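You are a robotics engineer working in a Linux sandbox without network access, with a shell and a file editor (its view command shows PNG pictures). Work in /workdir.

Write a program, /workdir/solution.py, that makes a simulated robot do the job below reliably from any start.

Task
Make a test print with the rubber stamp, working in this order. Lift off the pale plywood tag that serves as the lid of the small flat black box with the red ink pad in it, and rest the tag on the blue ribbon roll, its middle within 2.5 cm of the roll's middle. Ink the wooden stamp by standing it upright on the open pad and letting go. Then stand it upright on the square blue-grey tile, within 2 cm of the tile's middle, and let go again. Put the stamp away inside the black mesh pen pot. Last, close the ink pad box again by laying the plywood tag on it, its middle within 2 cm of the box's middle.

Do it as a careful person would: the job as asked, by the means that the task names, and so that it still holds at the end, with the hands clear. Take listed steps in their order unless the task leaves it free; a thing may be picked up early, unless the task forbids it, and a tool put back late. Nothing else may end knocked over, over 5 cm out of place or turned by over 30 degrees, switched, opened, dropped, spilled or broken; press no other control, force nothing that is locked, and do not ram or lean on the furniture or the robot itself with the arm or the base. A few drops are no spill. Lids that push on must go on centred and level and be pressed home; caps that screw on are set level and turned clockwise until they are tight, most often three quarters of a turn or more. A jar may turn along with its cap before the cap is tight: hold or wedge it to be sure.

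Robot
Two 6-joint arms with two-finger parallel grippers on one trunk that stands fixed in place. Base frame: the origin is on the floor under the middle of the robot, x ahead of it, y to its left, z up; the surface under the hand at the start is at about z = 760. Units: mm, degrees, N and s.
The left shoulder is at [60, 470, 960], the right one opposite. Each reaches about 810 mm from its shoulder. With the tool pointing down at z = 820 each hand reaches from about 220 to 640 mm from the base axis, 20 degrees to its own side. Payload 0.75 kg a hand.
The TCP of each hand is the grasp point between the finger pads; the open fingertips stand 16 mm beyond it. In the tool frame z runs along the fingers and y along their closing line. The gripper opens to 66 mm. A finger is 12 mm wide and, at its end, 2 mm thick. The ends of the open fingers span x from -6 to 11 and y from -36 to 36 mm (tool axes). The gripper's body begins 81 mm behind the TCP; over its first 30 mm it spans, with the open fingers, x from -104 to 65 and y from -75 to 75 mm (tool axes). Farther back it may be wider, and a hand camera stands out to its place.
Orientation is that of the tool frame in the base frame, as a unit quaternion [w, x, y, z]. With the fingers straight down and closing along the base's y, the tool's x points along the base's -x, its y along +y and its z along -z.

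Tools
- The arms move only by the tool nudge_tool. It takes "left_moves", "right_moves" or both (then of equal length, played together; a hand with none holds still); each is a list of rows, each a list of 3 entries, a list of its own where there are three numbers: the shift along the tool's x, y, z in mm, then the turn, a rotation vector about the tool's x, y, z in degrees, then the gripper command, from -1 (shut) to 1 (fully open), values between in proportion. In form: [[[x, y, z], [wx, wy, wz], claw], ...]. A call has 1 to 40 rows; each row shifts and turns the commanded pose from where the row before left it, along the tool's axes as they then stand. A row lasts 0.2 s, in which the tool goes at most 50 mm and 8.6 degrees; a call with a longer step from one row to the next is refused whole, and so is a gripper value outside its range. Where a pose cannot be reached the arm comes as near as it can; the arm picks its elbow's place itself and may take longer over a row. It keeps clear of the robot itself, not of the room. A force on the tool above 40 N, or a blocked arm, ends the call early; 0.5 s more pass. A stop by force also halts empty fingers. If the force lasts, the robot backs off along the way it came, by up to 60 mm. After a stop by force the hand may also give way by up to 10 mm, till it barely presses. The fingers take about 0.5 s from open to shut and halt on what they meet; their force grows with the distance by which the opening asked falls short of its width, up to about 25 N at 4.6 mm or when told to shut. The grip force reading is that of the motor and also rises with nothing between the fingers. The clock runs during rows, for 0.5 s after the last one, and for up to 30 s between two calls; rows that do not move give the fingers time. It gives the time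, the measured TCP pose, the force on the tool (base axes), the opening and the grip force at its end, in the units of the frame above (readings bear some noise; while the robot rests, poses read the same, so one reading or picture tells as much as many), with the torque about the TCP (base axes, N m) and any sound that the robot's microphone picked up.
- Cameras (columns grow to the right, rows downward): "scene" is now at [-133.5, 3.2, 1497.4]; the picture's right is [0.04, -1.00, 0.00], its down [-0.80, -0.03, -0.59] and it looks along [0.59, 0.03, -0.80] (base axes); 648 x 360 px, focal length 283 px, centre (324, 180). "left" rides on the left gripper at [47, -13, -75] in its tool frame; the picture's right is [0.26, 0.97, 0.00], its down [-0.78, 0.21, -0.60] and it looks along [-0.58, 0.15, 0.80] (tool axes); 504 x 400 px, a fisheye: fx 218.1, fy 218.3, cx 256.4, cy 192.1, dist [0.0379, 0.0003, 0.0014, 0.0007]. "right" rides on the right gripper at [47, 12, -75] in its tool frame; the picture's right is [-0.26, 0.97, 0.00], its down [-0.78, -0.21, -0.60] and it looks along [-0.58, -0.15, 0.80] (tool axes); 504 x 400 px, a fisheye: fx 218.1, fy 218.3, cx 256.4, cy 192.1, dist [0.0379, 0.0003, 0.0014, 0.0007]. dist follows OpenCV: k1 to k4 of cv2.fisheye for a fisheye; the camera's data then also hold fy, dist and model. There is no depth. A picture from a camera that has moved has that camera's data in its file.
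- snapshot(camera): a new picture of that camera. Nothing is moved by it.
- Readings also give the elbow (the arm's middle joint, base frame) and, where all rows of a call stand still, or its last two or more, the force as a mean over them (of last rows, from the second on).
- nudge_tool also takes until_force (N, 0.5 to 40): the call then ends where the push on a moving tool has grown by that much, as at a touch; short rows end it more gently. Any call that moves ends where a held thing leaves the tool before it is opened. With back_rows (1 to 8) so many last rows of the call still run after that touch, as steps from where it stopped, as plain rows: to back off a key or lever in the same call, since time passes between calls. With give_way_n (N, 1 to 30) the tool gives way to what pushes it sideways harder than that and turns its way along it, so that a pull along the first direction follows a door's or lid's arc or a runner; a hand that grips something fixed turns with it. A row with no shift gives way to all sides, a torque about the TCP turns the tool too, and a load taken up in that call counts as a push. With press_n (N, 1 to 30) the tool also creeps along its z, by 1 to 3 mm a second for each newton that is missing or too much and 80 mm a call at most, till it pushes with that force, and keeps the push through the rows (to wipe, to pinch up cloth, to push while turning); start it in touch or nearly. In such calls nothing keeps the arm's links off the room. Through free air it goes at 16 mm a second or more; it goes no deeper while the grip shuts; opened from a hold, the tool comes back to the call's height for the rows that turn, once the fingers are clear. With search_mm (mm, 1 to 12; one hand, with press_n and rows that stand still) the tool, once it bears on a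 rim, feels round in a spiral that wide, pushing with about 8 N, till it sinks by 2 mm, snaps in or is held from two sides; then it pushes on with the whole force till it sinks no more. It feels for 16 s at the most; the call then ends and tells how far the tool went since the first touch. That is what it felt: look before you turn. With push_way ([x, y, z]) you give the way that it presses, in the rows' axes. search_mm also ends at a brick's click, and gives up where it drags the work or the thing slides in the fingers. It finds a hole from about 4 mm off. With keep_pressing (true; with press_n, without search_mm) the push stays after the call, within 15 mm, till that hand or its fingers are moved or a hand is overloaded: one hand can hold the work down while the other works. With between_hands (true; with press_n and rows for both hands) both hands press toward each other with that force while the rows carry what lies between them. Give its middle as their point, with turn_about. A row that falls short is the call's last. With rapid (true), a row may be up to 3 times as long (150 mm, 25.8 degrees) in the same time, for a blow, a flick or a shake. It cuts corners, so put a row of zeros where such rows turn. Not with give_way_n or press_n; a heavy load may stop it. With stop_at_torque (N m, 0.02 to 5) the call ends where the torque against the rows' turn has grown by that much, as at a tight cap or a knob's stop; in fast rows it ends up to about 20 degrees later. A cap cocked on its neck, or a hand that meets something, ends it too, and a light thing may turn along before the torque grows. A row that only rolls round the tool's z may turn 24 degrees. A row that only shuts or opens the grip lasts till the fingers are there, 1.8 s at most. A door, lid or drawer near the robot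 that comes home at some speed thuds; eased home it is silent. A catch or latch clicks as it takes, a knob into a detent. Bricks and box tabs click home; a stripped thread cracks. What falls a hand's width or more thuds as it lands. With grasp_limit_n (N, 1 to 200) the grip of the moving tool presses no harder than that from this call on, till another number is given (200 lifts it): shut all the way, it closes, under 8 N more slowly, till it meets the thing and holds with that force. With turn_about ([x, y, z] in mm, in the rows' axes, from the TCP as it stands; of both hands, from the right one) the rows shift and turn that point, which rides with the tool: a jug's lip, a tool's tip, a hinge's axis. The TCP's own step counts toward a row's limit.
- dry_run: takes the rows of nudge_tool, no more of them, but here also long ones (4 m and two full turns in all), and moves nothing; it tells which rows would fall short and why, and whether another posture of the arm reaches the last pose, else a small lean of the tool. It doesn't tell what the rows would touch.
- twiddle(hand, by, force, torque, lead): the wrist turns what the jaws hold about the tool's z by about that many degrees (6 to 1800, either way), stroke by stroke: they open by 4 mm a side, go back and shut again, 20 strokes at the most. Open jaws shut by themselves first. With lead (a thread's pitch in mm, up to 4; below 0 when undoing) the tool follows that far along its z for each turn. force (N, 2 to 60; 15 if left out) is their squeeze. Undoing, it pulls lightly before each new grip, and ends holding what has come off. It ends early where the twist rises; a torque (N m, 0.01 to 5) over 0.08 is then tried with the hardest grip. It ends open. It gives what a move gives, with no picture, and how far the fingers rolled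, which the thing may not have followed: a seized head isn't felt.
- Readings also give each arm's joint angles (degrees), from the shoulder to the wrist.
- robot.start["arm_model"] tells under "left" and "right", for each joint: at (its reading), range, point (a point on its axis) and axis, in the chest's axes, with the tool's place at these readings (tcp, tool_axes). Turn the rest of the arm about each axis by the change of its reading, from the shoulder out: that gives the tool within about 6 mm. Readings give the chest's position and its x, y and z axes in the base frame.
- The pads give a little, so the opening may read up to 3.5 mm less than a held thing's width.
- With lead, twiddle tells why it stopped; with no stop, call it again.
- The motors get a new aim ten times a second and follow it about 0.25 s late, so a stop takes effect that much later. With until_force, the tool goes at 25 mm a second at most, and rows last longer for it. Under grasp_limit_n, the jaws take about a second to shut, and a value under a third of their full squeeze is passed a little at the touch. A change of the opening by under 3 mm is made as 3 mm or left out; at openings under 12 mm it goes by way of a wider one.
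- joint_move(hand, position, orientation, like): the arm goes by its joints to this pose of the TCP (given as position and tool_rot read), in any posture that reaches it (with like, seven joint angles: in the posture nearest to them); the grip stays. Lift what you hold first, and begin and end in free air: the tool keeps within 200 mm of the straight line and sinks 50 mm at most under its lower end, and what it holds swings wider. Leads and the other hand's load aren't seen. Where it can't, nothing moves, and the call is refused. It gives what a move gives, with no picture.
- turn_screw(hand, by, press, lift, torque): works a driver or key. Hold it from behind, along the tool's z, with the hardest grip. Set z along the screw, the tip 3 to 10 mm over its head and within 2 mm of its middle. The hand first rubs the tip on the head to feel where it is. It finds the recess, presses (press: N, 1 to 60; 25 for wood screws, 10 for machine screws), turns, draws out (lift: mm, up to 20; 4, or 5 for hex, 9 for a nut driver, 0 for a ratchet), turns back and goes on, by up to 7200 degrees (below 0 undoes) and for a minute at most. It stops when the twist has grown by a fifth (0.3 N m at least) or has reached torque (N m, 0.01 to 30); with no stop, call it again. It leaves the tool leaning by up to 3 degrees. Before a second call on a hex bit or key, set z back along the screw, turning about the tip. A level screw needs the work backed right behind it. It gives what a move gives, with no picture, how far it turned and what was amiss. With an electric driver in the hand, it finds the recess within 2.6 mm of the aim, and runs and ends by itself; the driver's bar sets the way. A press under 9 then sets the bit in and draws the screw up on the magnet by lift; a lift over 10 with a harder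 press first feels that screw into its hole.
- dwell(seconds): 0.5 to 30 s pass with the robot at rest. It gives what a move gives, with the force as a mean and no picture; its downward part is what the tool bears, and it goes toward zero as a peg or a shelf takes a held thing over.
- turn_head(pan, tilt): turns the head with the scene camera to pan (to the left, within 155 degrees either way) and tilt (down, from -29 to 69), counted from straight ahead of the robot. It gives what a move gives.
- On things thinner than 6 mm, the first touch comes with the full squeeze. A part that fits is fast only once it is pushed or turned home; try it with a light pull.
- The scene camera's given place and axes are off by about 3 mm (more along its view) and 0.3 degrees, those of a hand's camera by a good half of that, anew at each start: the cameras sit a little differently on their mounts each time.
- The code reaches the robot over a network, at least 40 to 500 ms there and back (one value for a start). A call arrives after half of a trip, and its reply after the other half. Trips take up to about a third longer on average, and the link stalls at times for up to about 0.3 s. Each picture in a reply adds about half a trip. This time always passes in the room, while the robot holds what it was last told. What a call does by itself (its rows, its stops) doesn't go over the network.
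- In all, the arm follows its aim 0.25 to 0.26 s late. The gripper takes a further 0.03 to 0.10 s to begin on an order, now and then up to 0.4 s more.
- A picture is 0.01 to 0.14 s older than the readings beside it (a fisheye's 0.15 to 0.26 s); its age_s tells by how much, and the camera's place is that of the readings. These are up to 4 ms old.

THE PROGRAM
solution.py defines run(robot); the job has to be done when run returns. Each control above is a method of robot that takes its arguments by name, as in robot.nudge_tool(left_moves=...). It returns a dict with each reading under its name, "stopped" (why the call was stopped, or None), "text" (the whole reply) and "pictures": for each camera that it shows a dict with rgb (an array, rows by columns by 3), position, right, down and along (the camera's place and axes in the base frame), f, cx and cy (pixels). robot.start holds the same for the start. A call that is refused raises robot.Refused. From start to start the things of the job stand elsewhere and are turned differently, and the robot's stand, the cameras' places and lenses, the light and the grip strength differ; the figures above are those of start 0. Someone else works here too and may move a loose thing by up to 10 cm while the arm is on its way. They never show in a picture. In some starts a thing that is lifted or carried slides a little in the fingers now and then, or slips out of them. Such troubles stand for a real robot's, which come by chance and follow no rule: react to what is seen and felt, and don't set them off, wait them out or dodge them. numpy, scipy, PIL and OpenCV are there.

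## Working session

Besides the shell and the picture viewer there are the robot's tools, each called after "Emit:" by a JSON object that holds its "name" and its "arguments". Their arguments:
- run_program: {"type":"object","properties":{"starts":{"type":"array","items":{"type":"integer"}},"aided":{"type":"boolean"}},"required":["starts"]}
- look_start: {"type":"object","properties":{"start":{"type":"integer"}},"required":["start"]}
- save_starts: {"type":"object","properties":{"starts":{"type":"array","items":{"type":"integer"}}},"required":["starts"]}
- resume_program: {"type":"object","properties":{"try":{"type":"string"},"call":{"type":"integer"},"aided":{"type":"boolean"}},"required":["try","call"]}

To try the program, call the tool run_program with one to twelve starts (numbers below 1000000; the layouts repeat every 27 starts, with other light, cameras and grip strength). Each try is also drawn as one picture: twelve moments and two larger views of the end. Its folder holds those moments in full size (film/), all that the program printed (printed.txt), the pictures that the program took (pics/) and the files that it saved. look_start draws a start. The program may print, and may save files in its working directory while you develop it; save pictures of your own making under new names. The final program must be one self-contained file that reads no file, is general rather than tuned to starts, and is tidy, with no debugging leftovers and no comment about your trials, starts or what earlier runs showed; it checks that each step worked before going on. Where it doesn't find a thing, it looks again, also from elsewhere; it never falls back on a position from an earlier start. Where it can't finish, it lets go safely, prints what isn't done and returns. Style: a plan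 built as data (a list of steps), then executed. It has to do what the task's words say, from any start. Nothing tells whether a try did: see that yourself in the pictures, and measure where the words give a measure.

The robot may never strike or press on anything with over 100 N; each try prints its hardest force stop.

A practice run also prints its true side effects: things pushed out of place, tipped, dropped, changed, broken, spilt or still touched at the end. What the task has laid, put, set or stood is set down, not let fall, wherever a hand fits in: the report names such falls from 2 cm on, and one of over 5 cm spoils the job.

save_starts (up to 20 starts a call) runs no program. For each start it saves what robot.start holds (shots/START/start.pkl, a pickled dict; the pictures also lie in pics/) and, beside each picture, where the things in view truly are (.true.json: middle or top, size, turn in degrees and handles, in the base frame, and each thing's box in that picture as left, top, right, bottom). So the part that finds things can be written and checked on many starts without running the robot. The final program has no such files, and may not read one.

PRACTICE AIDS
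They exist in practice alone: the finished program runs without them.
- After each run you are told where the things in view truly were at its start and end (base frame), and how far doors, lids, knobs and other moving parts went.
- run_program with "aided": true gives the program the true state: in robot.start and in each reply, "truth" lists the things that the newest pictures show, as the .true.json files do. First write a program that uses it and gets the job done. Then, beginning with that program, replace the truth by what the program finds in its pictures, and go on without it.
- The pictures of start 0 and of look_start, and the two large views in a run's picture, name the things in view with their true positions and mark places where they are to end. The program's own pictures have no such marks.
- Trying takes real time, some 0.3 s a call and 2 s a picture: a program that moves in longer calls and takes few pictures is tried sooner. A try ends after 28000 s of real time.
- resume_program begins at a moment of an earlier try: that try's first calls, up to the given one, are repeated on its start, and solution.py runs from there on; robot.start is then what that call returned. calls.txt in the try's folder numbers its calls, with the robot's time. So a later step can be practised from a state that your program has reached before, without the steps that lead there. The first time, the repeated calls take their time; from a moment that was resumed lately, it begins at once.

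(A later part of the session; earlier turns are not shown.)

View /workdir/v/m0.png

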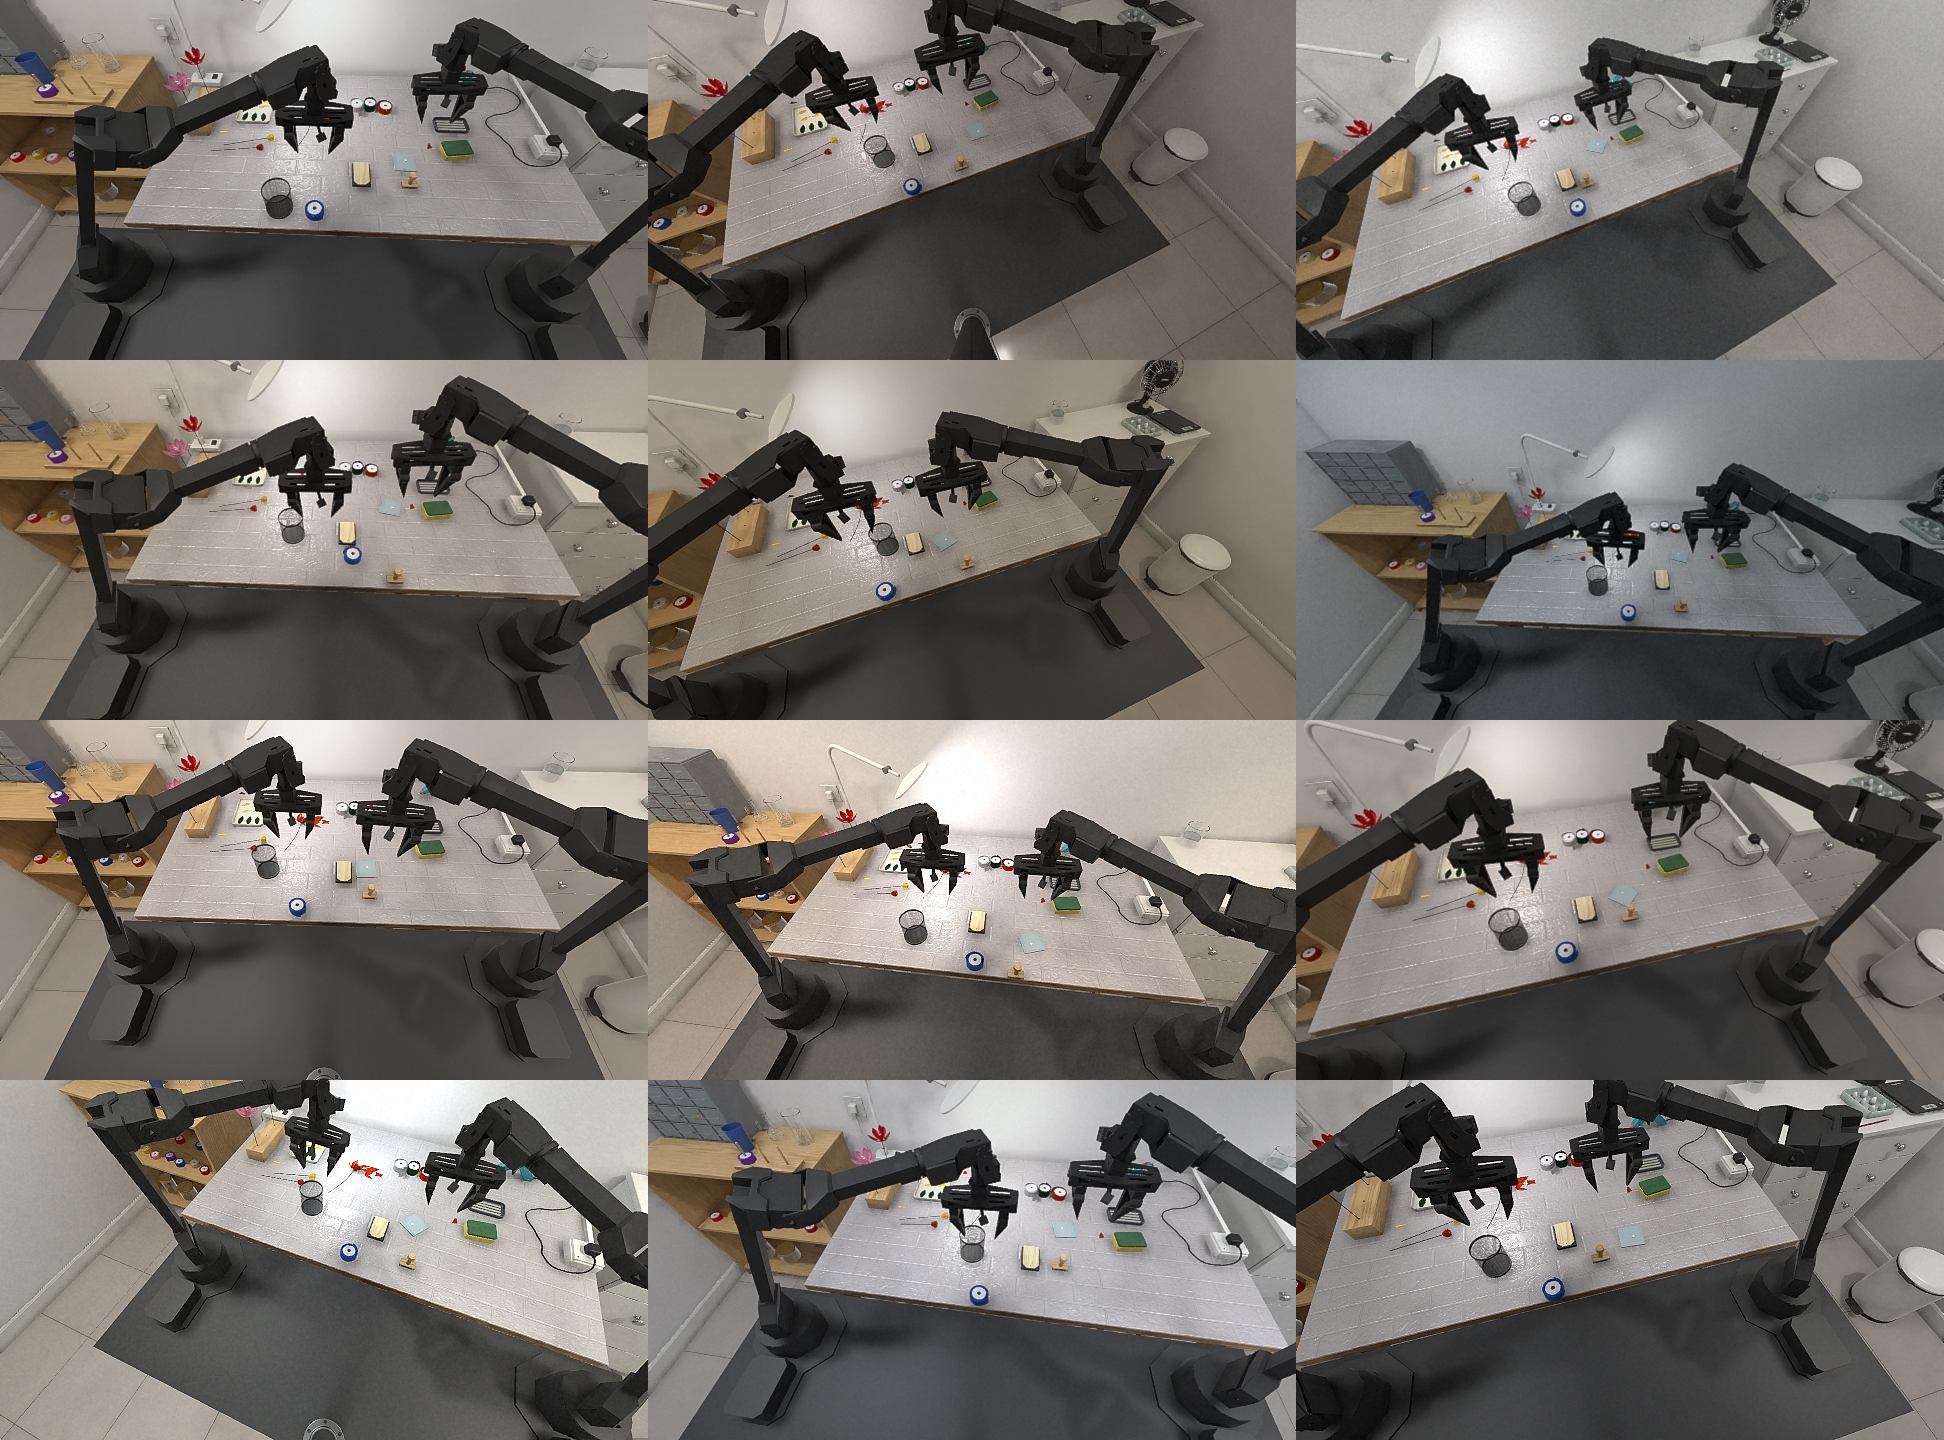

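View /workdir/v/z0.png

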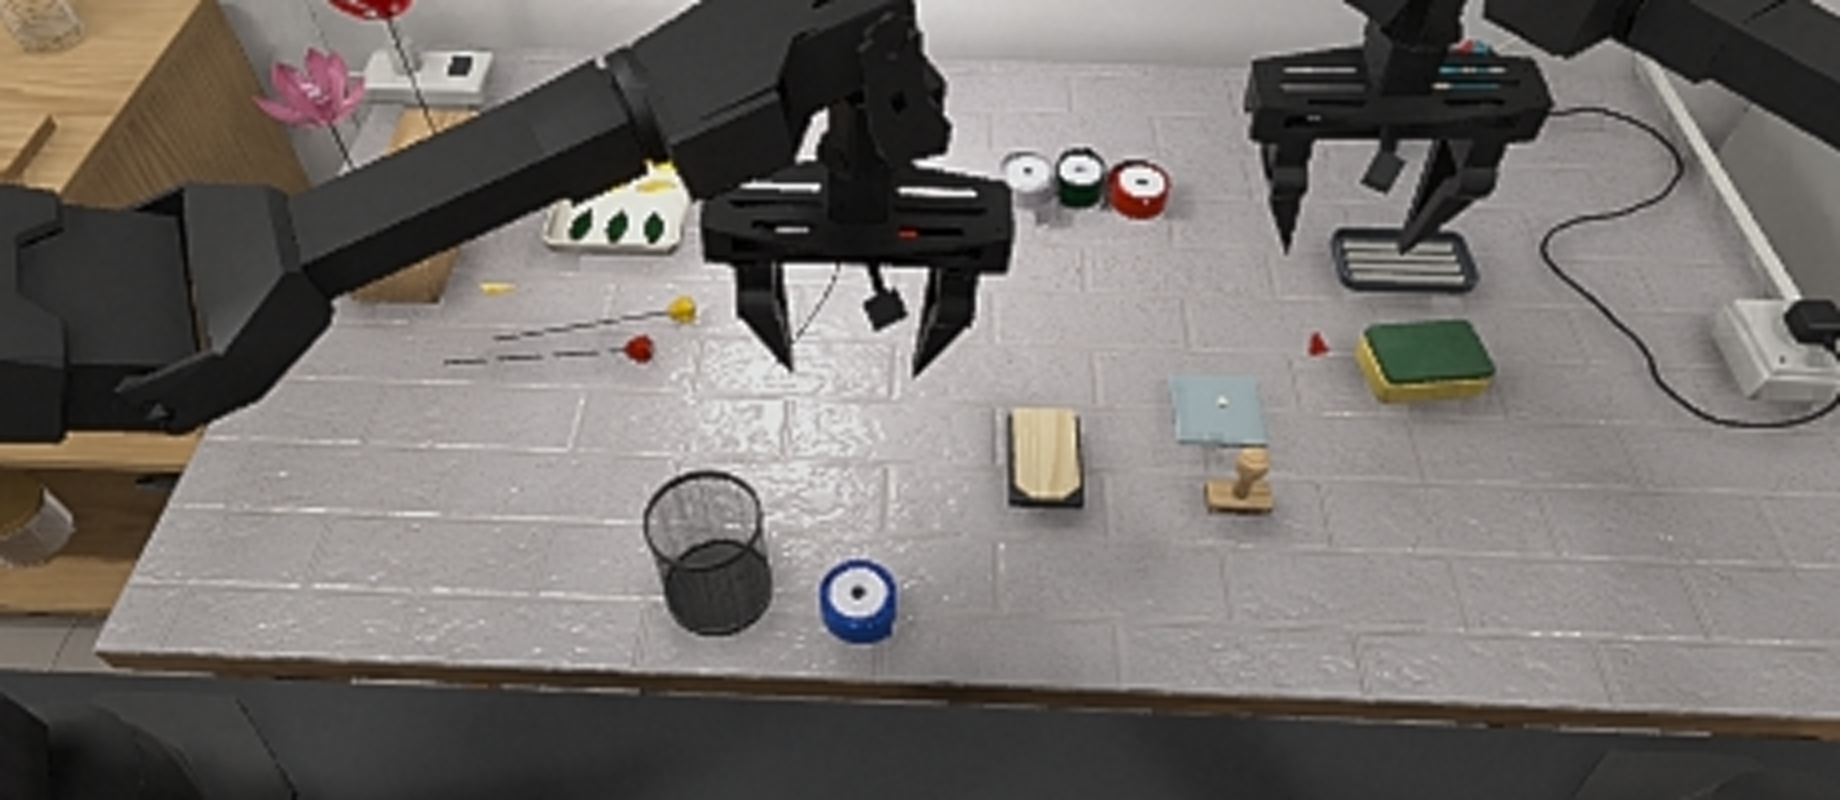

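View /workdir/v/z1.png

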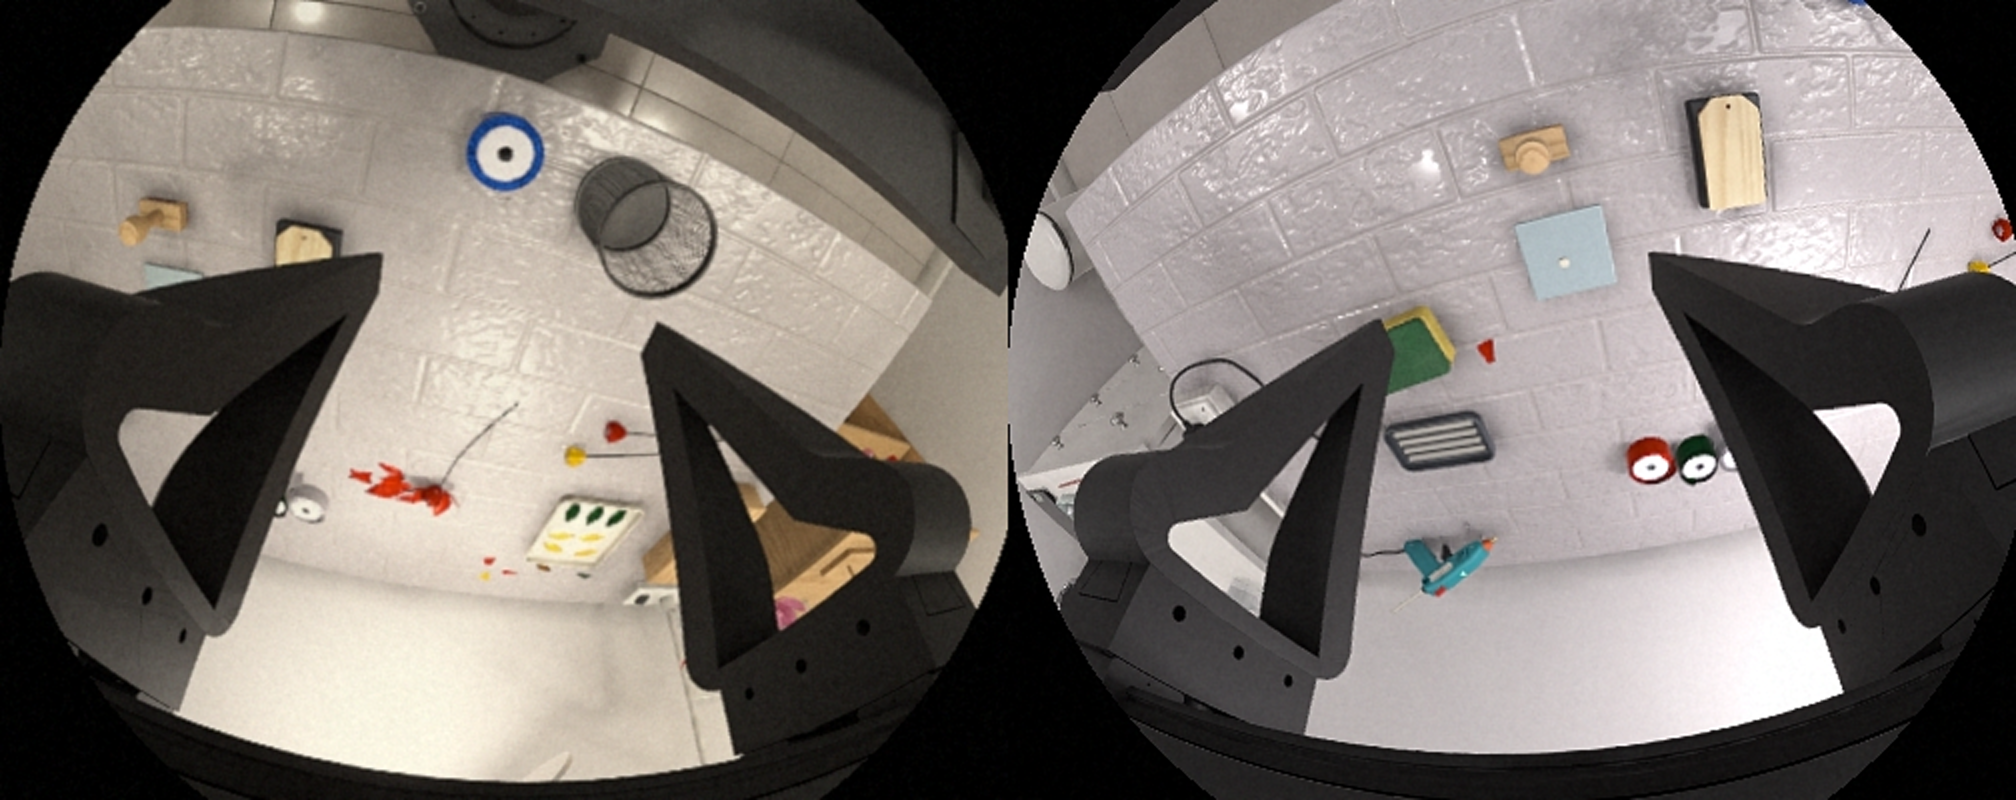

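```bash
cd /workdir; cat > solution.py <<'E'
import numpy as np, pickle, os, time
from scipy.spatial.transform import Rotation as Rot

def quat_R(q): return Rot.from_quat([q[1],q[2],q[3],q[0]]).as_matrix()
DOWN=np.diag([-1.,1,-1])
LOG=[]
def run(robot):
    print(os.getcwd(), os.listdir('.'))
    print([a for a in dir(robot) if not a.startswith('_')])
    st=robot.start
    print(st.keys())
    h='right'
    cmd=[np.array(st[h+'_position']),quat_R(st[h+'_tool_rot'])]
    def show(r,tag):
        p=np.array(r[h+'_position']);R=quat_R(r[h+'_tool_rot'])
        print(tag,'t',r['clock'],'dp',(p-cmd[0]).round(1),'dR',np.degrees(Rot.from_matrix(R@cmd[1].T).as_rotvec()).round(2),'F',r[h+'_contact_force'],'gap',r[h+'_finger_gap'],r['stopped'],list(r.get('pictures',{})))
        LOG.append((tag,r))
    def move(p,R,g=1,step=30,**kw):
        p=np.array(p,float)
        rv=Rot.from_matrix(cmd[1].T@R).as_rotvec()
        n=int(max(1,np.ceil(np.linalg.norm(p-cmd[0])/step),np.ceil(np.degrees(np.linalg.norm(rv))/7)))
        rows=[];Rc=cmd[1];d=(p-cmd[0])/n
        for i in range(n):
            rows.append([(Rc.T@d).tolist(),np.degrees(rv/n).tolist(),g]);Rc=Rc@Rot.from_rotvec(rv/n).as_matrix()
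        t=time.time()
        r=robot.nudge_tool(**{h+'_moves':rows},**kw)
        cmd[0],cmd[1]=p,R
        show(r,'move %s %.1fs'%(p,time.time()-t));return r
    r=move(cmd[0],cmd[1]);print(r['text']);print(r.keys())
    r=move([430,-100,950],DOWN);print(r['text'])
    move(cmd[0],DOWN);move(cmd[0],DOWN)
    r=robot.snapshot(camera='right');print(r['text'],r.keys());LOG.append(('snap',r))
    for z in (880,840,820):
        move([430,-100,z],DOWN)
        LOG.append(('snap',robot.snapshot(camera='right')))
    for i in range(6): move(cmd[0]+[1,0,0],DOWN)
    for i in range(6): move(cmd[0]+[-1,0,0],DOWN)
    for i in range(6): move(cmd[0]+[0,0,1],DOWN)
    for i in range(6): move(cmd[0]+[0,0,-1],DOWN)
    move([397,-252,900],DOWN)
    LOG.append(('snap',robot.snapshot(camera='right')))
    move([397,-252,850],DOWN)
    LOG.append(('snap',robot.snapshot(camera='right')))
    move([450,-252,850],DOWN)
    LOG.append(('snap',robot.snapshot(camera='right')))
    pickle.dump(LOG,open('log.pkl','wb'))
E
```

```text
(no output)
```

Emit:
{"name": "run_program", "arguments": {"starts": [0], "aided": true}}

```text
start 0: the program ran to its end; ended at 32 s after 41 calls; force stops 0; side effects: none; picture: runs/003_start0/film.png
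truly, at the start (base frame, mm): plywood gift tag middle [430.0, -100.0, 776.0], turned 0.0 degrees; ribbon roll middle [288.0, 43.0, 772.0], turned 159.0 degrees; rubber stamp middle [397.0, -252.0, 792.0], turned -90.0 degrees; ink pad middle [430.0, -100.0, 767.0], turned 0.0 degrees; drip tile middle [493.0, -249.0, 763.0], turned -180.0 degrees; pen pot middle [300.0, 149.0, 809.0], turned -162.0 degrees; ribbon end middle [261.0, 35.0, 773.0], its own corners [[261.0, 53.0, 760.0], [267.0, 17.0, 760.0], [268.0, 17.0, 785.0], [261.0, 53.0, 785.0]], 18% lying open; ribbon offcut middle [576.0, -348.0, 761.0], its own corners [[560.0, -338.0, 762.0], [566.0, -358.0, 762.0], [590.0, -353.0, 761.0], [588.0, -345.0, 761.0]], 100% lying open; sponge middle [545.0, -430.0, 776.0]; hot glue stick middle [658.0, -445.0, 767.0], turned 0.0 degrees; hot glue stick middle [672.0, -445.0, 767.0], turned 0.0 degrees; glue stick tray middle [680.0, -445.0, 768.0], turned -90.0 degrees; hot glue stick middle [686.0, -445.0, 767.0], turned 0.0 degrees; flower heart middle [526.0, 329.0, 766.0], turned -7.0 degrees; ribbon flower middle [618.0, 94.0, 775.0], turned -90.0 degrees
truly, at the end (base frame, mm): plywood gift tag middle [430.0, -100.0, 776.0], turned 0.0 degrees; ribbon roll middle [288.0, 43.0, 772.0], turned 159.0 degrees; rubber stamp middle [397.0, -252.0, 792.0], turned -90.0 degrees; ink pad middle [430.0, -100.0, 767.0], turned 0.0 degrees; drip tile middle [493.0, -249.0, 763.0], turned -180.0 degrees; pen pot middle [300.0, 149.0, 809.0], turned -162.0 degrees; ribbon offcut middle [576.0, -348.0, 761.0], its own corners [[560.0, -338.0, 762.0], [566.0, -358.0, 762.0], [590.0, -353.0, 761.0], [588.0, -345.0, 761.0]], 100% lying open; sponge middle [545.0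, -430.0, 776.0]; ribbon end middle [261.0, 35.0, 773.0], its own corners [[261.0, 53.0, 760.0], [267.0, 17.0, 760.0], [268.0, 17.0, 785.0], [261.0, 53.0, 785.0]], 18% lying open; hot glue stick middle [658.0, -445.0, 767.0], turned 0.0 degrees; hot glue stick middle [672.0, -445.0, 767.0], turned 0.0 degrees; glue stick tray middle [680.0, -445.0, 768.0], turned -90.0 degrees; hot glue stick middle [686.0, -445.0, 767.0], turned 0.0 degrees; ribbon roll middle [763.0, -206.0, 772.0], turned -90.0 degrees; hot glue stick middle [700.0, -445.0, 767.0], turned 0.0 degrees; ribbon petal middle [701.0, -25.0, 763.0], its own corners [[704.0, -11.0, 761.0], [691.0, -27.0, 763.0], [698.0, -37.0, 763.0], [713.0, -21.0, 761.0]], 100% lying open
3.1 dp [-0.1 -0.1  1.9] dR [ 0.11 -0.23 -0.11] F [-18.1, -15.8, 0.9] gap 66.0 None []
move [ 435. -100.  820.] 0.6s t 13.9 dp [1.  0.  1.9] dR [ 0.11 -0.23 -0.11] F [-7.6, -7.4, 2.2] gap 66.0 None []
move [ 434. -100.  820.] 0.5s t 14.8 dp [2.1 0.  1.9] dR [ 0.11 -0.23 -0.11] F [-0.6, -1.8, 3.7] gap 66.0 None []
move [ 433. -100.  820.] 0.5s t 15.6 dp [2.7 0.2 1.7] dR [ 0.11 -0.23 -0.11] F [-0.6, -0.3, 0.8] gap 66.0 None []
move [ 432. -100.  820.] 0.5s t 16.4 dp [3.6 0.2 1.6] dR [ 0.11 -0.23 -0.11] F [6.6, 5.7, 3.3] gap 66.0 None []
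move [ 431. -100.  820.] 0.5s t 17.2 dp [4.4 0.1 1.4] dR [ 0.   -0.11 -0.11] F [5.7, 5.0, 1.7] gap 66.0 None []
move [ 430. -100.  820.] 0.7s t 18.0 dp [4.3 0.3 1.1] dR [ 0.   -0.11 -0.11] F [7.6, 6.1, 2.0] gap 66.0 None []
move [ 430. -100.  821.] 0.5s t 18.9 dp [ 2.8 -0.8 -2.1] dR [-0.34  0.23 -0.11] F [9.5, 9.4, 2.6] gap 66.0 None []
move [ 430. -100.  822.] 0.6s t 19.7 dp [ 2.7 -0.9 -3.2] dR [-0.34  0.23 -0.11] F [8.2, 7.6, 0.7] gap 66.0 None []
move [ 430. -100.  823.] 0.5s t 20.5 dp [ 2.5 -1.  -4.3] dR [-0.34  0.23 -0.11] F [7.0, 6.8, -0.6] gap 66.0 None []
move [ 430. -100.  824.] 0.6s t 21.3 dp [ 2.4 -1.  -5.4] dR [-0.34  0.23 -0.11] F [7.8, 7.1, -1.9] gap 66.0 None []
move [ 430. -100.  825.] 0.5s t 22.1 dp [ 1.6 -1.2 -6.4] dR [-0.34  0.34 -0.11] F [2.2, 1.3, -4.1] gap 66.0 None []
move [ 430. -100.  826.] 0.6s t 22.9 dp [ 1.3 -1.3 -7.3] dR [-0.46  0.46 -0.11] F [3.4, 4.1, -1.8] gap 66.0 None []
move [ 430. -100.  825.] 0.8s t 23.9 dp [ 1.2 -1.4 -6.3] dR [-0.46  0.46 -0.11] F [0.4, 0.4, -2.2] gap 66.0 None []
move [ 430. -100.  824.] 0.6s t 24.8 dp [ 1.2 -1.4 -5.2] dR [-0.46  0.46 -0.11] F [-1.5, -2.8, -2.0] gap 66.0 None []
move [ 430. -100.  823.] 0.6s t 25.6 dp [ 1.2 -1.4 -4.1] dR [-0.46  0.46 -0.11] F [5.3, 3.9, -0.1] gap 66.0 None []
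move [ 430. -100.  822.] 0.6s t 26.4 dp [ 1.2 -1.4 -3.1] dR [-0.46  0.46 -0.11] F [5.8, 4.0, 1.9] gap 66.0 None []
move [ 430. -100.  821.] 0.6s t 27.2 dp [ 1.1 -1.5 -2.2] dR [-0.46  0.46 -0.11] F [6.5, 5.8, 1.0] gap 66.0 None []
move [ 430. -100.  820.] 0.6s t 28.1 dp [ 1.4 -1.2 -1.3] dR [-0.34  0.34 -0.11] F [6.4, 5.7, 0.7] gap 66.0 None []
move [ 397. -252.  900.] 1.4s t 29.9 dp [ 0.7  4.7 -8.5] dR [-0.46  0.8   0.  ] F [13.8, 9.0, -3.1] gap 66.0 None []
move [ 397. -252.  850.] 0.8s t 31.1 dp [2.8 5.1 9.4] dR [ 0.46 -0.57  0.  ] F [2.5, 1.7, 6.3] gap 66.0 None []
move [ 450. -252.  850.] 0.8s t 32.2 dp [-3.2  1.2  3.6] dR [ 0.23 -0.23  0.  ] F [-15.6, -8.6, 0.1] gap 66.0 None []
```

```bash
cd /workdir; ls -R runs/003_start0 | head -50; head -c 7000 runs/003_start0/printed.txt; head -5 runs/003_start0/calls.txt | cut -c1-300
```

```text
runs/003_start0:
calls.txt
film
film.png
log.pkl
pics
printed.txt
solution.py

runs/003_start0/film:
00_0s.png
01_6s.png
02_6s.png
03_11s.png
04_11s.png
05_17s.png
06_17s.png
07_23s.png
08_23s.png
09_28s.png
10_28s.png
11_32s.png

runs/003_start0/pics:
000_left.json
000_left.png
000_right.json
000_right.png
000_scene.json
000_scene.png
005_right.json
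005_right.png
008_right.json
008_right.png
010_right.json
010_right.png
012_right.json
012_right.png
042_right.json
042_right.png
044_right.json
044_right.png
046_right.json
046_right.png
/workdir/runs/003_start0 ['.link', 'solution.py', 'printed.txt', 'pics']
['Refused', 'start']
dict_keys(['stopped', 'text', 'clock', 'left_position', 'left_tool_rot', 'left_contact_force', 'left_moment', 'left_finger_gap', 'left_grip_force', 'left_joint angles', 'left_elbow', 'right_position', 'right_tool_rot', 'right_contact_force', 'right_moment', 'right_finger_gap', 'right_grip_force', 'right_joint angles', 'right_elbow', 'chest position', 'chest axes', 'head pan, tilt', 'truth', 'pictures', 'arm_model'])
move [ 397.9 -250.1 1044.5] 0.6s t 0.8 dp [0. 0. 0.] dR [0. 0. 0.] F [-1.3, -2.4, -2.7] gap 66.0 None []
clock: 0.8
left_position: [288.0, 37.7, 1042.5]
left_tool_rot: [-0.003, 0.001, 1.0, 0.006]
left_contact_force: [6.2, -13.1, 7.8]
left_mean force: [5.55, -11.41, 6.69]
left_moment: [0.39, 0.05, 0.02]
left_finger_gap: 66.0
left_grip_force: 0.1
left_joint angles: [62.2, 28.4, 0.0, 52.6, 0.1, 99.8, 62.1]
left_elbow: [151.0, 297.0, 1196.0]
right_position: [397.9, -250.1, 1044.5]
right_tool_rot: [-0.005, -0.001, 1.0, -0.002]
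right_contact_force: [-1.3, -2.4, -2.7]
right_mean force: [-1.55, -1.44, -2.09]
right_moment: [0.18, -0.23, 0.05]
right_finger_gap: 66.0
right_grip_force: 0.1
right_joint angles: [33.0, 9.0, 0.0, 81.6, 0.1, 90.1, 32.8]
right_elbow: [148.0, -412.0, 1247.1]
right joints allow a turn about the tool's z of: [140.0, -200.0]
chest position: [0.1, 0.0, 960.0]
chest axes: [[1.0, 0.0, 0.0], [0.0, 1.0, 0.0], [0.0, 0.0, 1.0]]
head pan, tilt: [2.5, 53.6]
dict_keys(['stopped', 'text', 'clock', 'left_position', 'left_tool_rot', 'left_contact_force', 'left_mean force', 'left_moment', 'left_finger_gap', 'left_grip_force', 'left_joint angles', 'left_elbow', 'right_position', 'right_tool_rot', 'right_contact_force', 'right_mean force', 'right_moment', 'right_finger_gap', 'right_grip_force', 'right_joint angles', 'right_elbow', "right joints allow a turn about the tool's z of", 'chest position', 'chest axes', 'head pan, tilt', 'truth', 'pictures'])
move [ 430. -100.  950.] 1.4s t 2.8 dp [-1.6 -3.1  1.7] dR [ 0.11 -0.11  0.  ] F [-18.1, -18.5, -6.1] gap 66.0 None []
clock: 2.8
left_position: [288.1, 37.9, 1042.4]
left_tool_rot: [-0.003, 0.001, 1.0, 0.006]
left_contact_force: [5.0, -11.2, 6.2]
left_moment: [0.39, 0.07, 0.03]
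left_finger_gap: 66.0
left_grip_force: 0.2
left_joint angles: [62.2, 28.4, 0.0, 52.7, 0.1, 99.8, 62.1]
left_elbow: [150.9, 298.0, 1196.1]
right_position: [428.4, -103.1, 951.7]
right_tool_rot: [0.001, 0.0, 1.0, 0.001]
right_contact_force: [-18.1, -18.5, -6.1]
right_moment: [0.43, -0.23, 0.03]
right_finger_gap: 66.0
right_grip_force: 0.0
right_joint angles: [44.9, 34.8, 0.0, 59.1, 0.0, 86.0, 44.9]
right_elbow: [216.0, -315.0, 1172.0]
right joints allow a turn about the tool's z of: [130.0, -220.0]
chest position: [0.1, 0.0, 960.0]
chest axes: [[1.0, 0.0, 0.0], [0.0, 1.0, 0.0], [0.0, 0.0, 1.0]]
head pan, tilt: [2.5, 53.6]
move [ 430. -100.  950.] 0.5s t 3.6 dp [-0.9 -2.4  1.6] dR [ 0.11 -0.11  0.  ] F [-17.9, -19.1, -5.2] gap 66.0 None []
move [ 430. -100.  950.] 0.5s t 4.4 dp [-0.9 -2.3  1.7] dR [ 0.11 -0.11  0.  ] F [-17.8, -17.4, -5.1] gap 66.0 None []
taken dict_keys(['stopped', 'text', 'taken', 'truth', 'pictures'])
move [ 430. -100.  880.] 0.9s t 5.8 dp [1.6 0.3 7.3] dR [ 0.46 -0.34 -0.11] F [3.8, 3.1, 5.9] gap 66.0 None []
move [ 430. -100.  840.] 0.7s t 7.0 dp [1.6 0.4 6.8] dR [ 0.34 -0.34 -0.11] F [3.3, 3.3, 6.4] gap 66.0 None []
move [ 430. -100.  820.] 0.6s t 8.0 dp [1.9 0.8 7.3] dR [ 0.34 -0.34 -0.11] F [4.1, 4.0, 5.6] gap 66.0 None []
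move [ 431. -100.  820.] 0.6s t 9.0 dp [0.7 0.1 5.2] dR [ 0.23 -0.34 -0.11] F [-6.0, -5.6, 2.6] gap 66.0 None []
move [ 432. -100.  820.] 0.5s t 9.8 dp [-0.5 -0.2  3.2] dR [ 0.11 -0.23 -0.11] F [-12.3, -11.1, 1.8] gap 66.0 None []
move [ 433. -100.  820.] 0.5s t 10.6 dp [-1.  -0.1  2.3] dR [ 0.11 -0.11 -0.11] F [-16.6, -16.2, 0.5] gap 66.0 None []
move [ 434. -100.  820.] 0.5s t 11.4 dp [-0.4  0.4  2.6] dR [ 0.11 -0.23 -0.11] F [-17.3, -16.0, 0.9] gap 66.0 None []
move [ 435. -100.  820.] 0.7s t 12.2 dp [-0.9  0.6  3.1] dR [ 0.11 -0.23 -0.11] F [-17.5, -16.0, 1.0] gap 66.0 None []
move [ 436. -100.  820.] 0.5s t 13.1 dp [-0.1 -0.1  1.9] dR [ 0.11 -0.23 -0.11] F [-18.1, -15.8, 0.9] gap 66.0 None []
move [ 435. -100.  820.] 0.6s t 13.9 dp [1.  0.  1.9] dR [ 0.11 -0.23 -0.11] F [-7.6, -7.4, 2.2] gap 66.0 None []
move [ 434. -100.  820.] 0.5s t 14.8 dp [2.1 0.  1.9] dR [ 0.11 -0.23 -0.11] F [-0.6, -1.8, 3.7] gap 66.0 None []
move [ 433. -100.  820.] 0.5s t 15.6 dp [2.7 0.2 1.7] dR [ 0.11 -0.23 -0.11] F [-0.6, -0.3, 0.8] gap 66.0 None []
move [ 432. -100.  820.] 0.5s t 16.4 dp [3.6 0.2 1.6] dR [ 0.11 -0.23 -0.11] F [6.6, 5.7, 3.3] gap 66.0 None []
move [ 431. -100.  820.] 0.5s t 17.2 dp [4.4 0.1 1.4] dR [ 0.   -0.11 -0.11] F [5.7, 5.0, 1.7] gap 66.0 None []
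move [ 430. -100.  820.] 0.7s t 18.0 dp [4.3 0.3 1.1] dR [ 0.   -0.11 -0.11] F [7.6, 6.1, 2.0] gap 66.0 None []
move [ 430. -100.  821.] 0.5s t 18.9 dp [ 2.8 -0.8 -2.1] dR [-0.34  0.23 -0.11] F [9.5, 9.4, 2.6] gap 66.0 None []
move [ 430. -100.  822.] 0.6s t 19.7 dp [ 2.7 -0.9 -3.2] dR [-0.34  0.23 -0.11] F [8.2, 7.6, 0.7] gap 66.0 None []
move [ 430. -100.  823.] 0.5s t 20.5 dp [ 2.5 -1.  -4.3] dR [-0.34  0.23 -0.11] F [7.0, 6.8, -0.6] gap 66.0 None []
move [ 430. -100.  824.] 0.6s t 21.3 dp [ 2.4 -1.  -5.4] dR [-0.34  0.23 -0.11] F [7.8, 7.1, -1.9] gap 66.0 None []
move [ 430. -100.  825.] 0.5s t 22.1 dp [ 1.6 -1.2 -6.4] dR [-0.34  0.34 -0.11] F [2.2, 1.3, -4.1] gap 66.0 None []
move [ 430. -100.  826.] 0.6s t 22.9 dp [ 1.3 -1.3 -7.3] dR [-0.46  0.46 -0.11] F [3.4, 4.1, -1.8] gap 66.0 None []
move [ 430. -100.  825.] 0.8s t 23.9 dp [ 1.2 -1.4 -6.3] dR [-0.46  0.46 -0.11] F [0.4, 0.4, -2.2] gap 66.0 None []
move [ 430. -100.  824.] 0.6s t 24.8 dp [ 1.2 -1.4 -5.2] dR [-0.46  0.46 -0.11] F [-1.5, -2.8, -2.0] gap 66.0 None []
move [ 430. -100.  823.] 0.6s t 25.6 dp [ 1.2 -1.4 -4.1] dR [-0.46  0.46 -0.11] F [5.3, 3.9, -0.1] gap 66.0 None []
move [ 430. -100.  822.] 0.6s t 26.4 dp [ 1.2 -1.4 -3.1] dR [-0.46  0.46 -0.11] F [5.8, 4.0, 1.9] gap 66.0 None []
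move [ 430. -100.  821.] 0.6s t 27.2 dp [ 1.1 -1.5 -2.2] dR [-0.46  0.46 -0.11] F [6.5, 5.8, 1.0] gap 66.0 None []
move [ 430. -100.  820.] 0.6s t 28.1 dp [ 1.4 -1.2 -1.3] dR [-0.34  0.34 -0.11] F [6.4, 5.7, 0.7] gap 66.0 None []
move [ 397. -252.  900.] 1.4s t 29.9 dp [ 0.7  4.7 -8.5] dR [-0.46  0.8   0.  ] F [13.8, 9.0, -3.1] gap 66.0 None []
move [ 397. -252.  850.] 0.8s t 31.1 dp [2.8 5.1 9.4] dR [ 0.46 -0.57  0.  ] F [2.5, 1.7, 6.3] gap 66.0 None []
move [ 450. -252.  850.] 0.8s t 32.2 dp [-3.2  1.2  3.6] dR [ 0.23 -0.23  0.  ] F [-15.6, -8.6, 0.1] gap 66.0 None []
1 0.8 s nudge_tool
2 2.8 s nudge_tool
3 3.6 s nudge_tool
4 4.4 s nudge_tool
5 4.5 s snapshot
```

View /workdir/runs/003_start0/film.png

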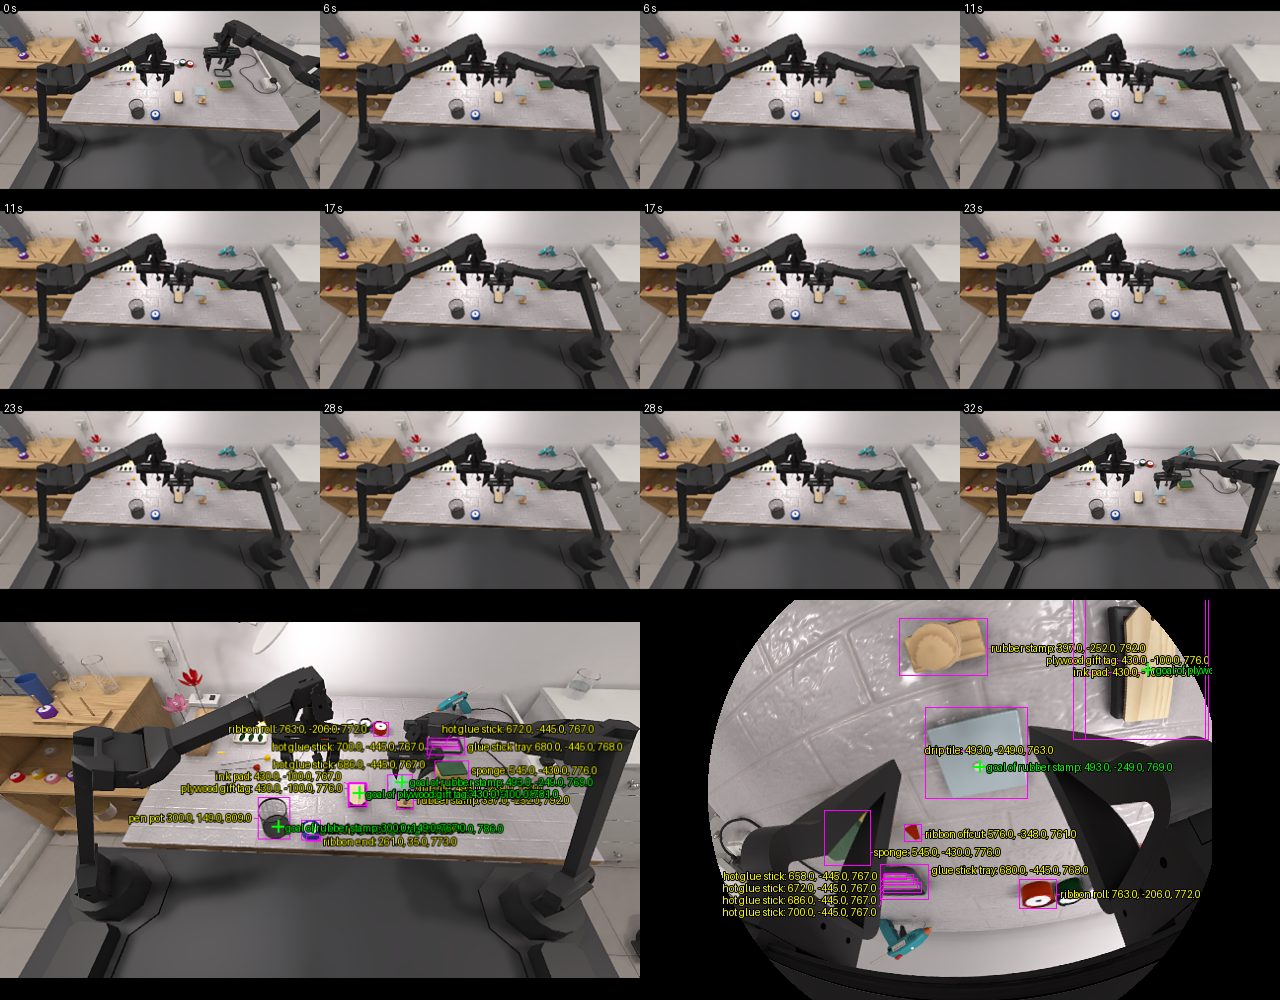

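```bash
cd /workdir; python3 -c "
import cv2,numpy as np
d='runs/003_start0/pics/'
ims=[cv2.imread(d+f'{n:03d}_right.png') for n in (5,8,12,42,44,46)]
cv2.imwrite('v/a.png',cv2.resize(np.vstack([np.hstack(ims[:3]),np.hstack(ims[3:])]),None,fx=1.3,fy=1.3,interpolation=cv2.INTER_CUBIC))
"
```

```text
(no output)
```

View /workdir/v/a.png

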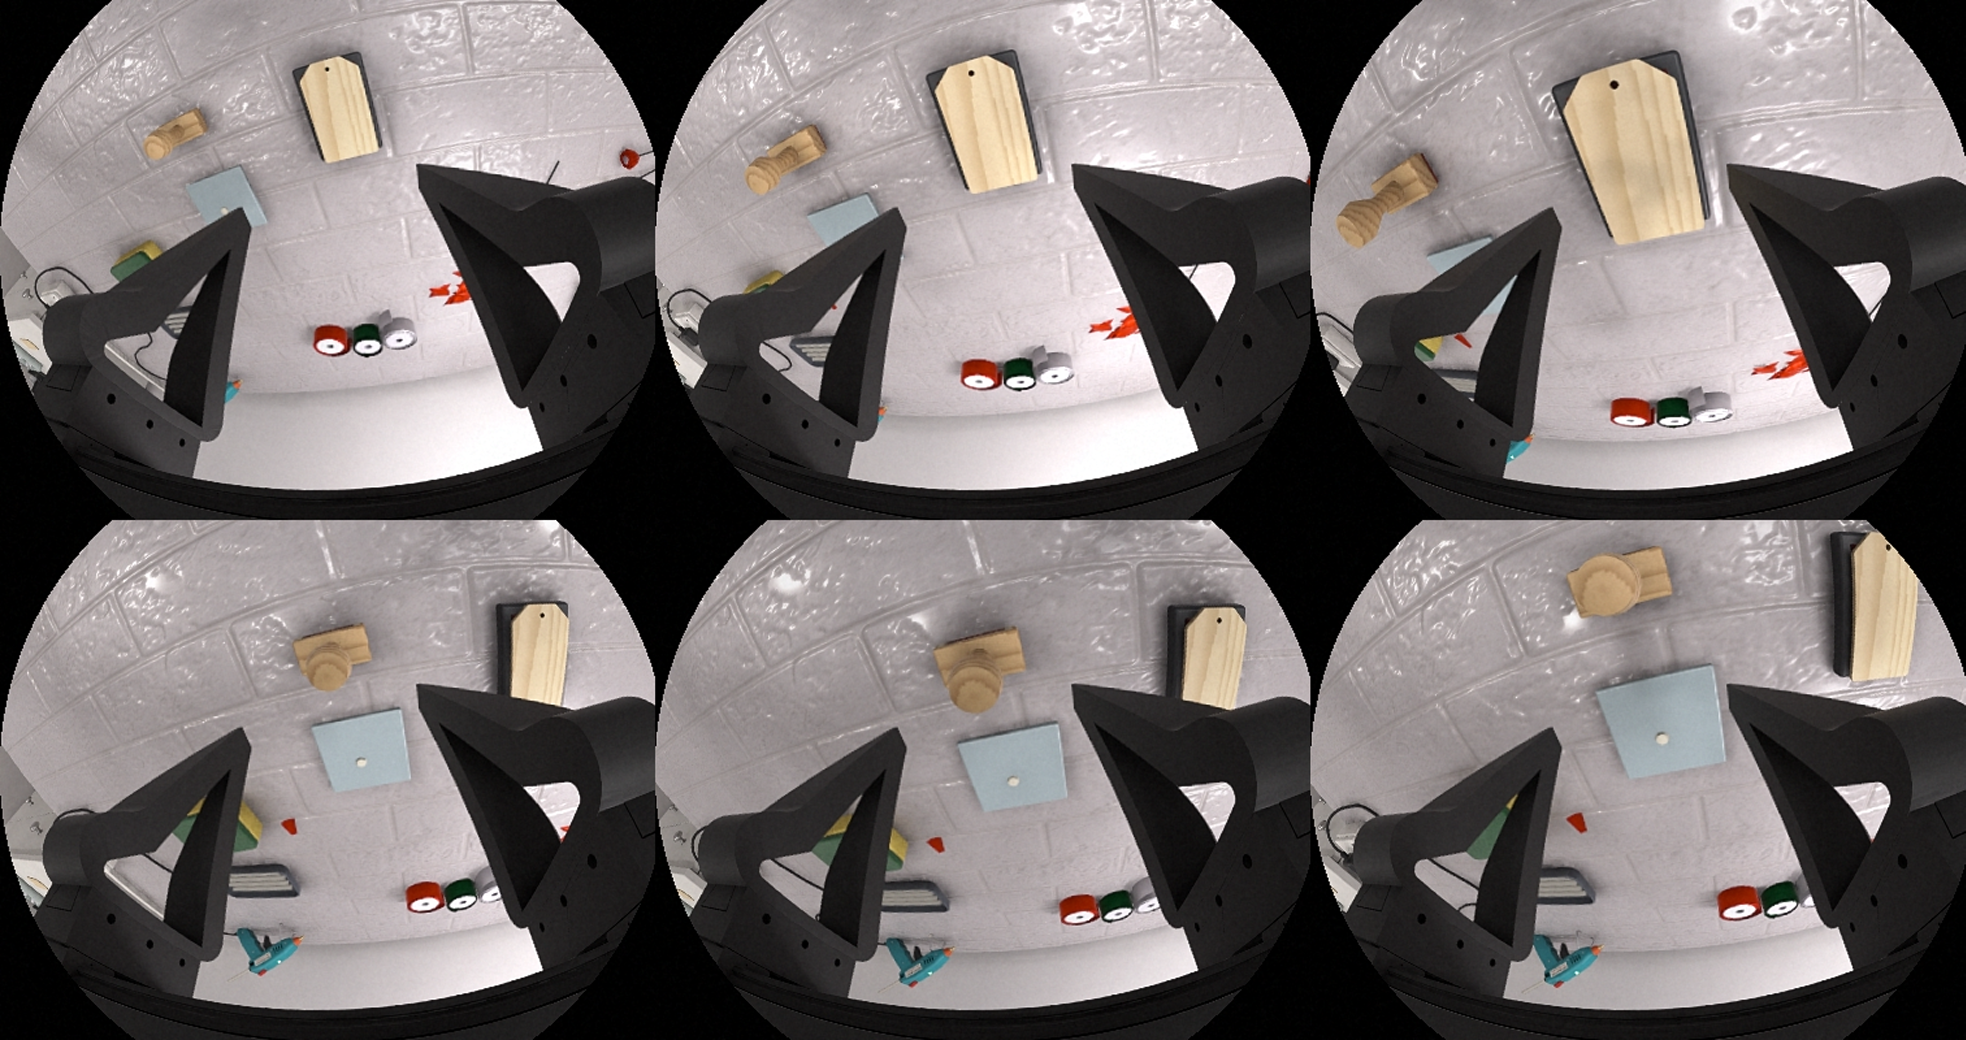

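```bash
cd /workdir; python3 -c "
import cv2,numpy as np
d='runs/003_start0/pics/'
def crop(n,x0,y0,w,h,f):
    im=cv2.imread(d+f'{n:03d}_right.png')[y0:y0+h,x0:x0+w]
    im=(255*(im/255.)**0.6).astype(np.uint8)
    return cv2.resize(im,None,fx=f,fy=f,interpolation=cv2.INTER_CUBIC)
cv2.imwrite('v/a.png',np.hstack([crop(46,380,0,110,140,6),crop(12,5,90,110,140,6),crop(46,210,90,110,140,6)]))
"
```

```text
(no output)
```

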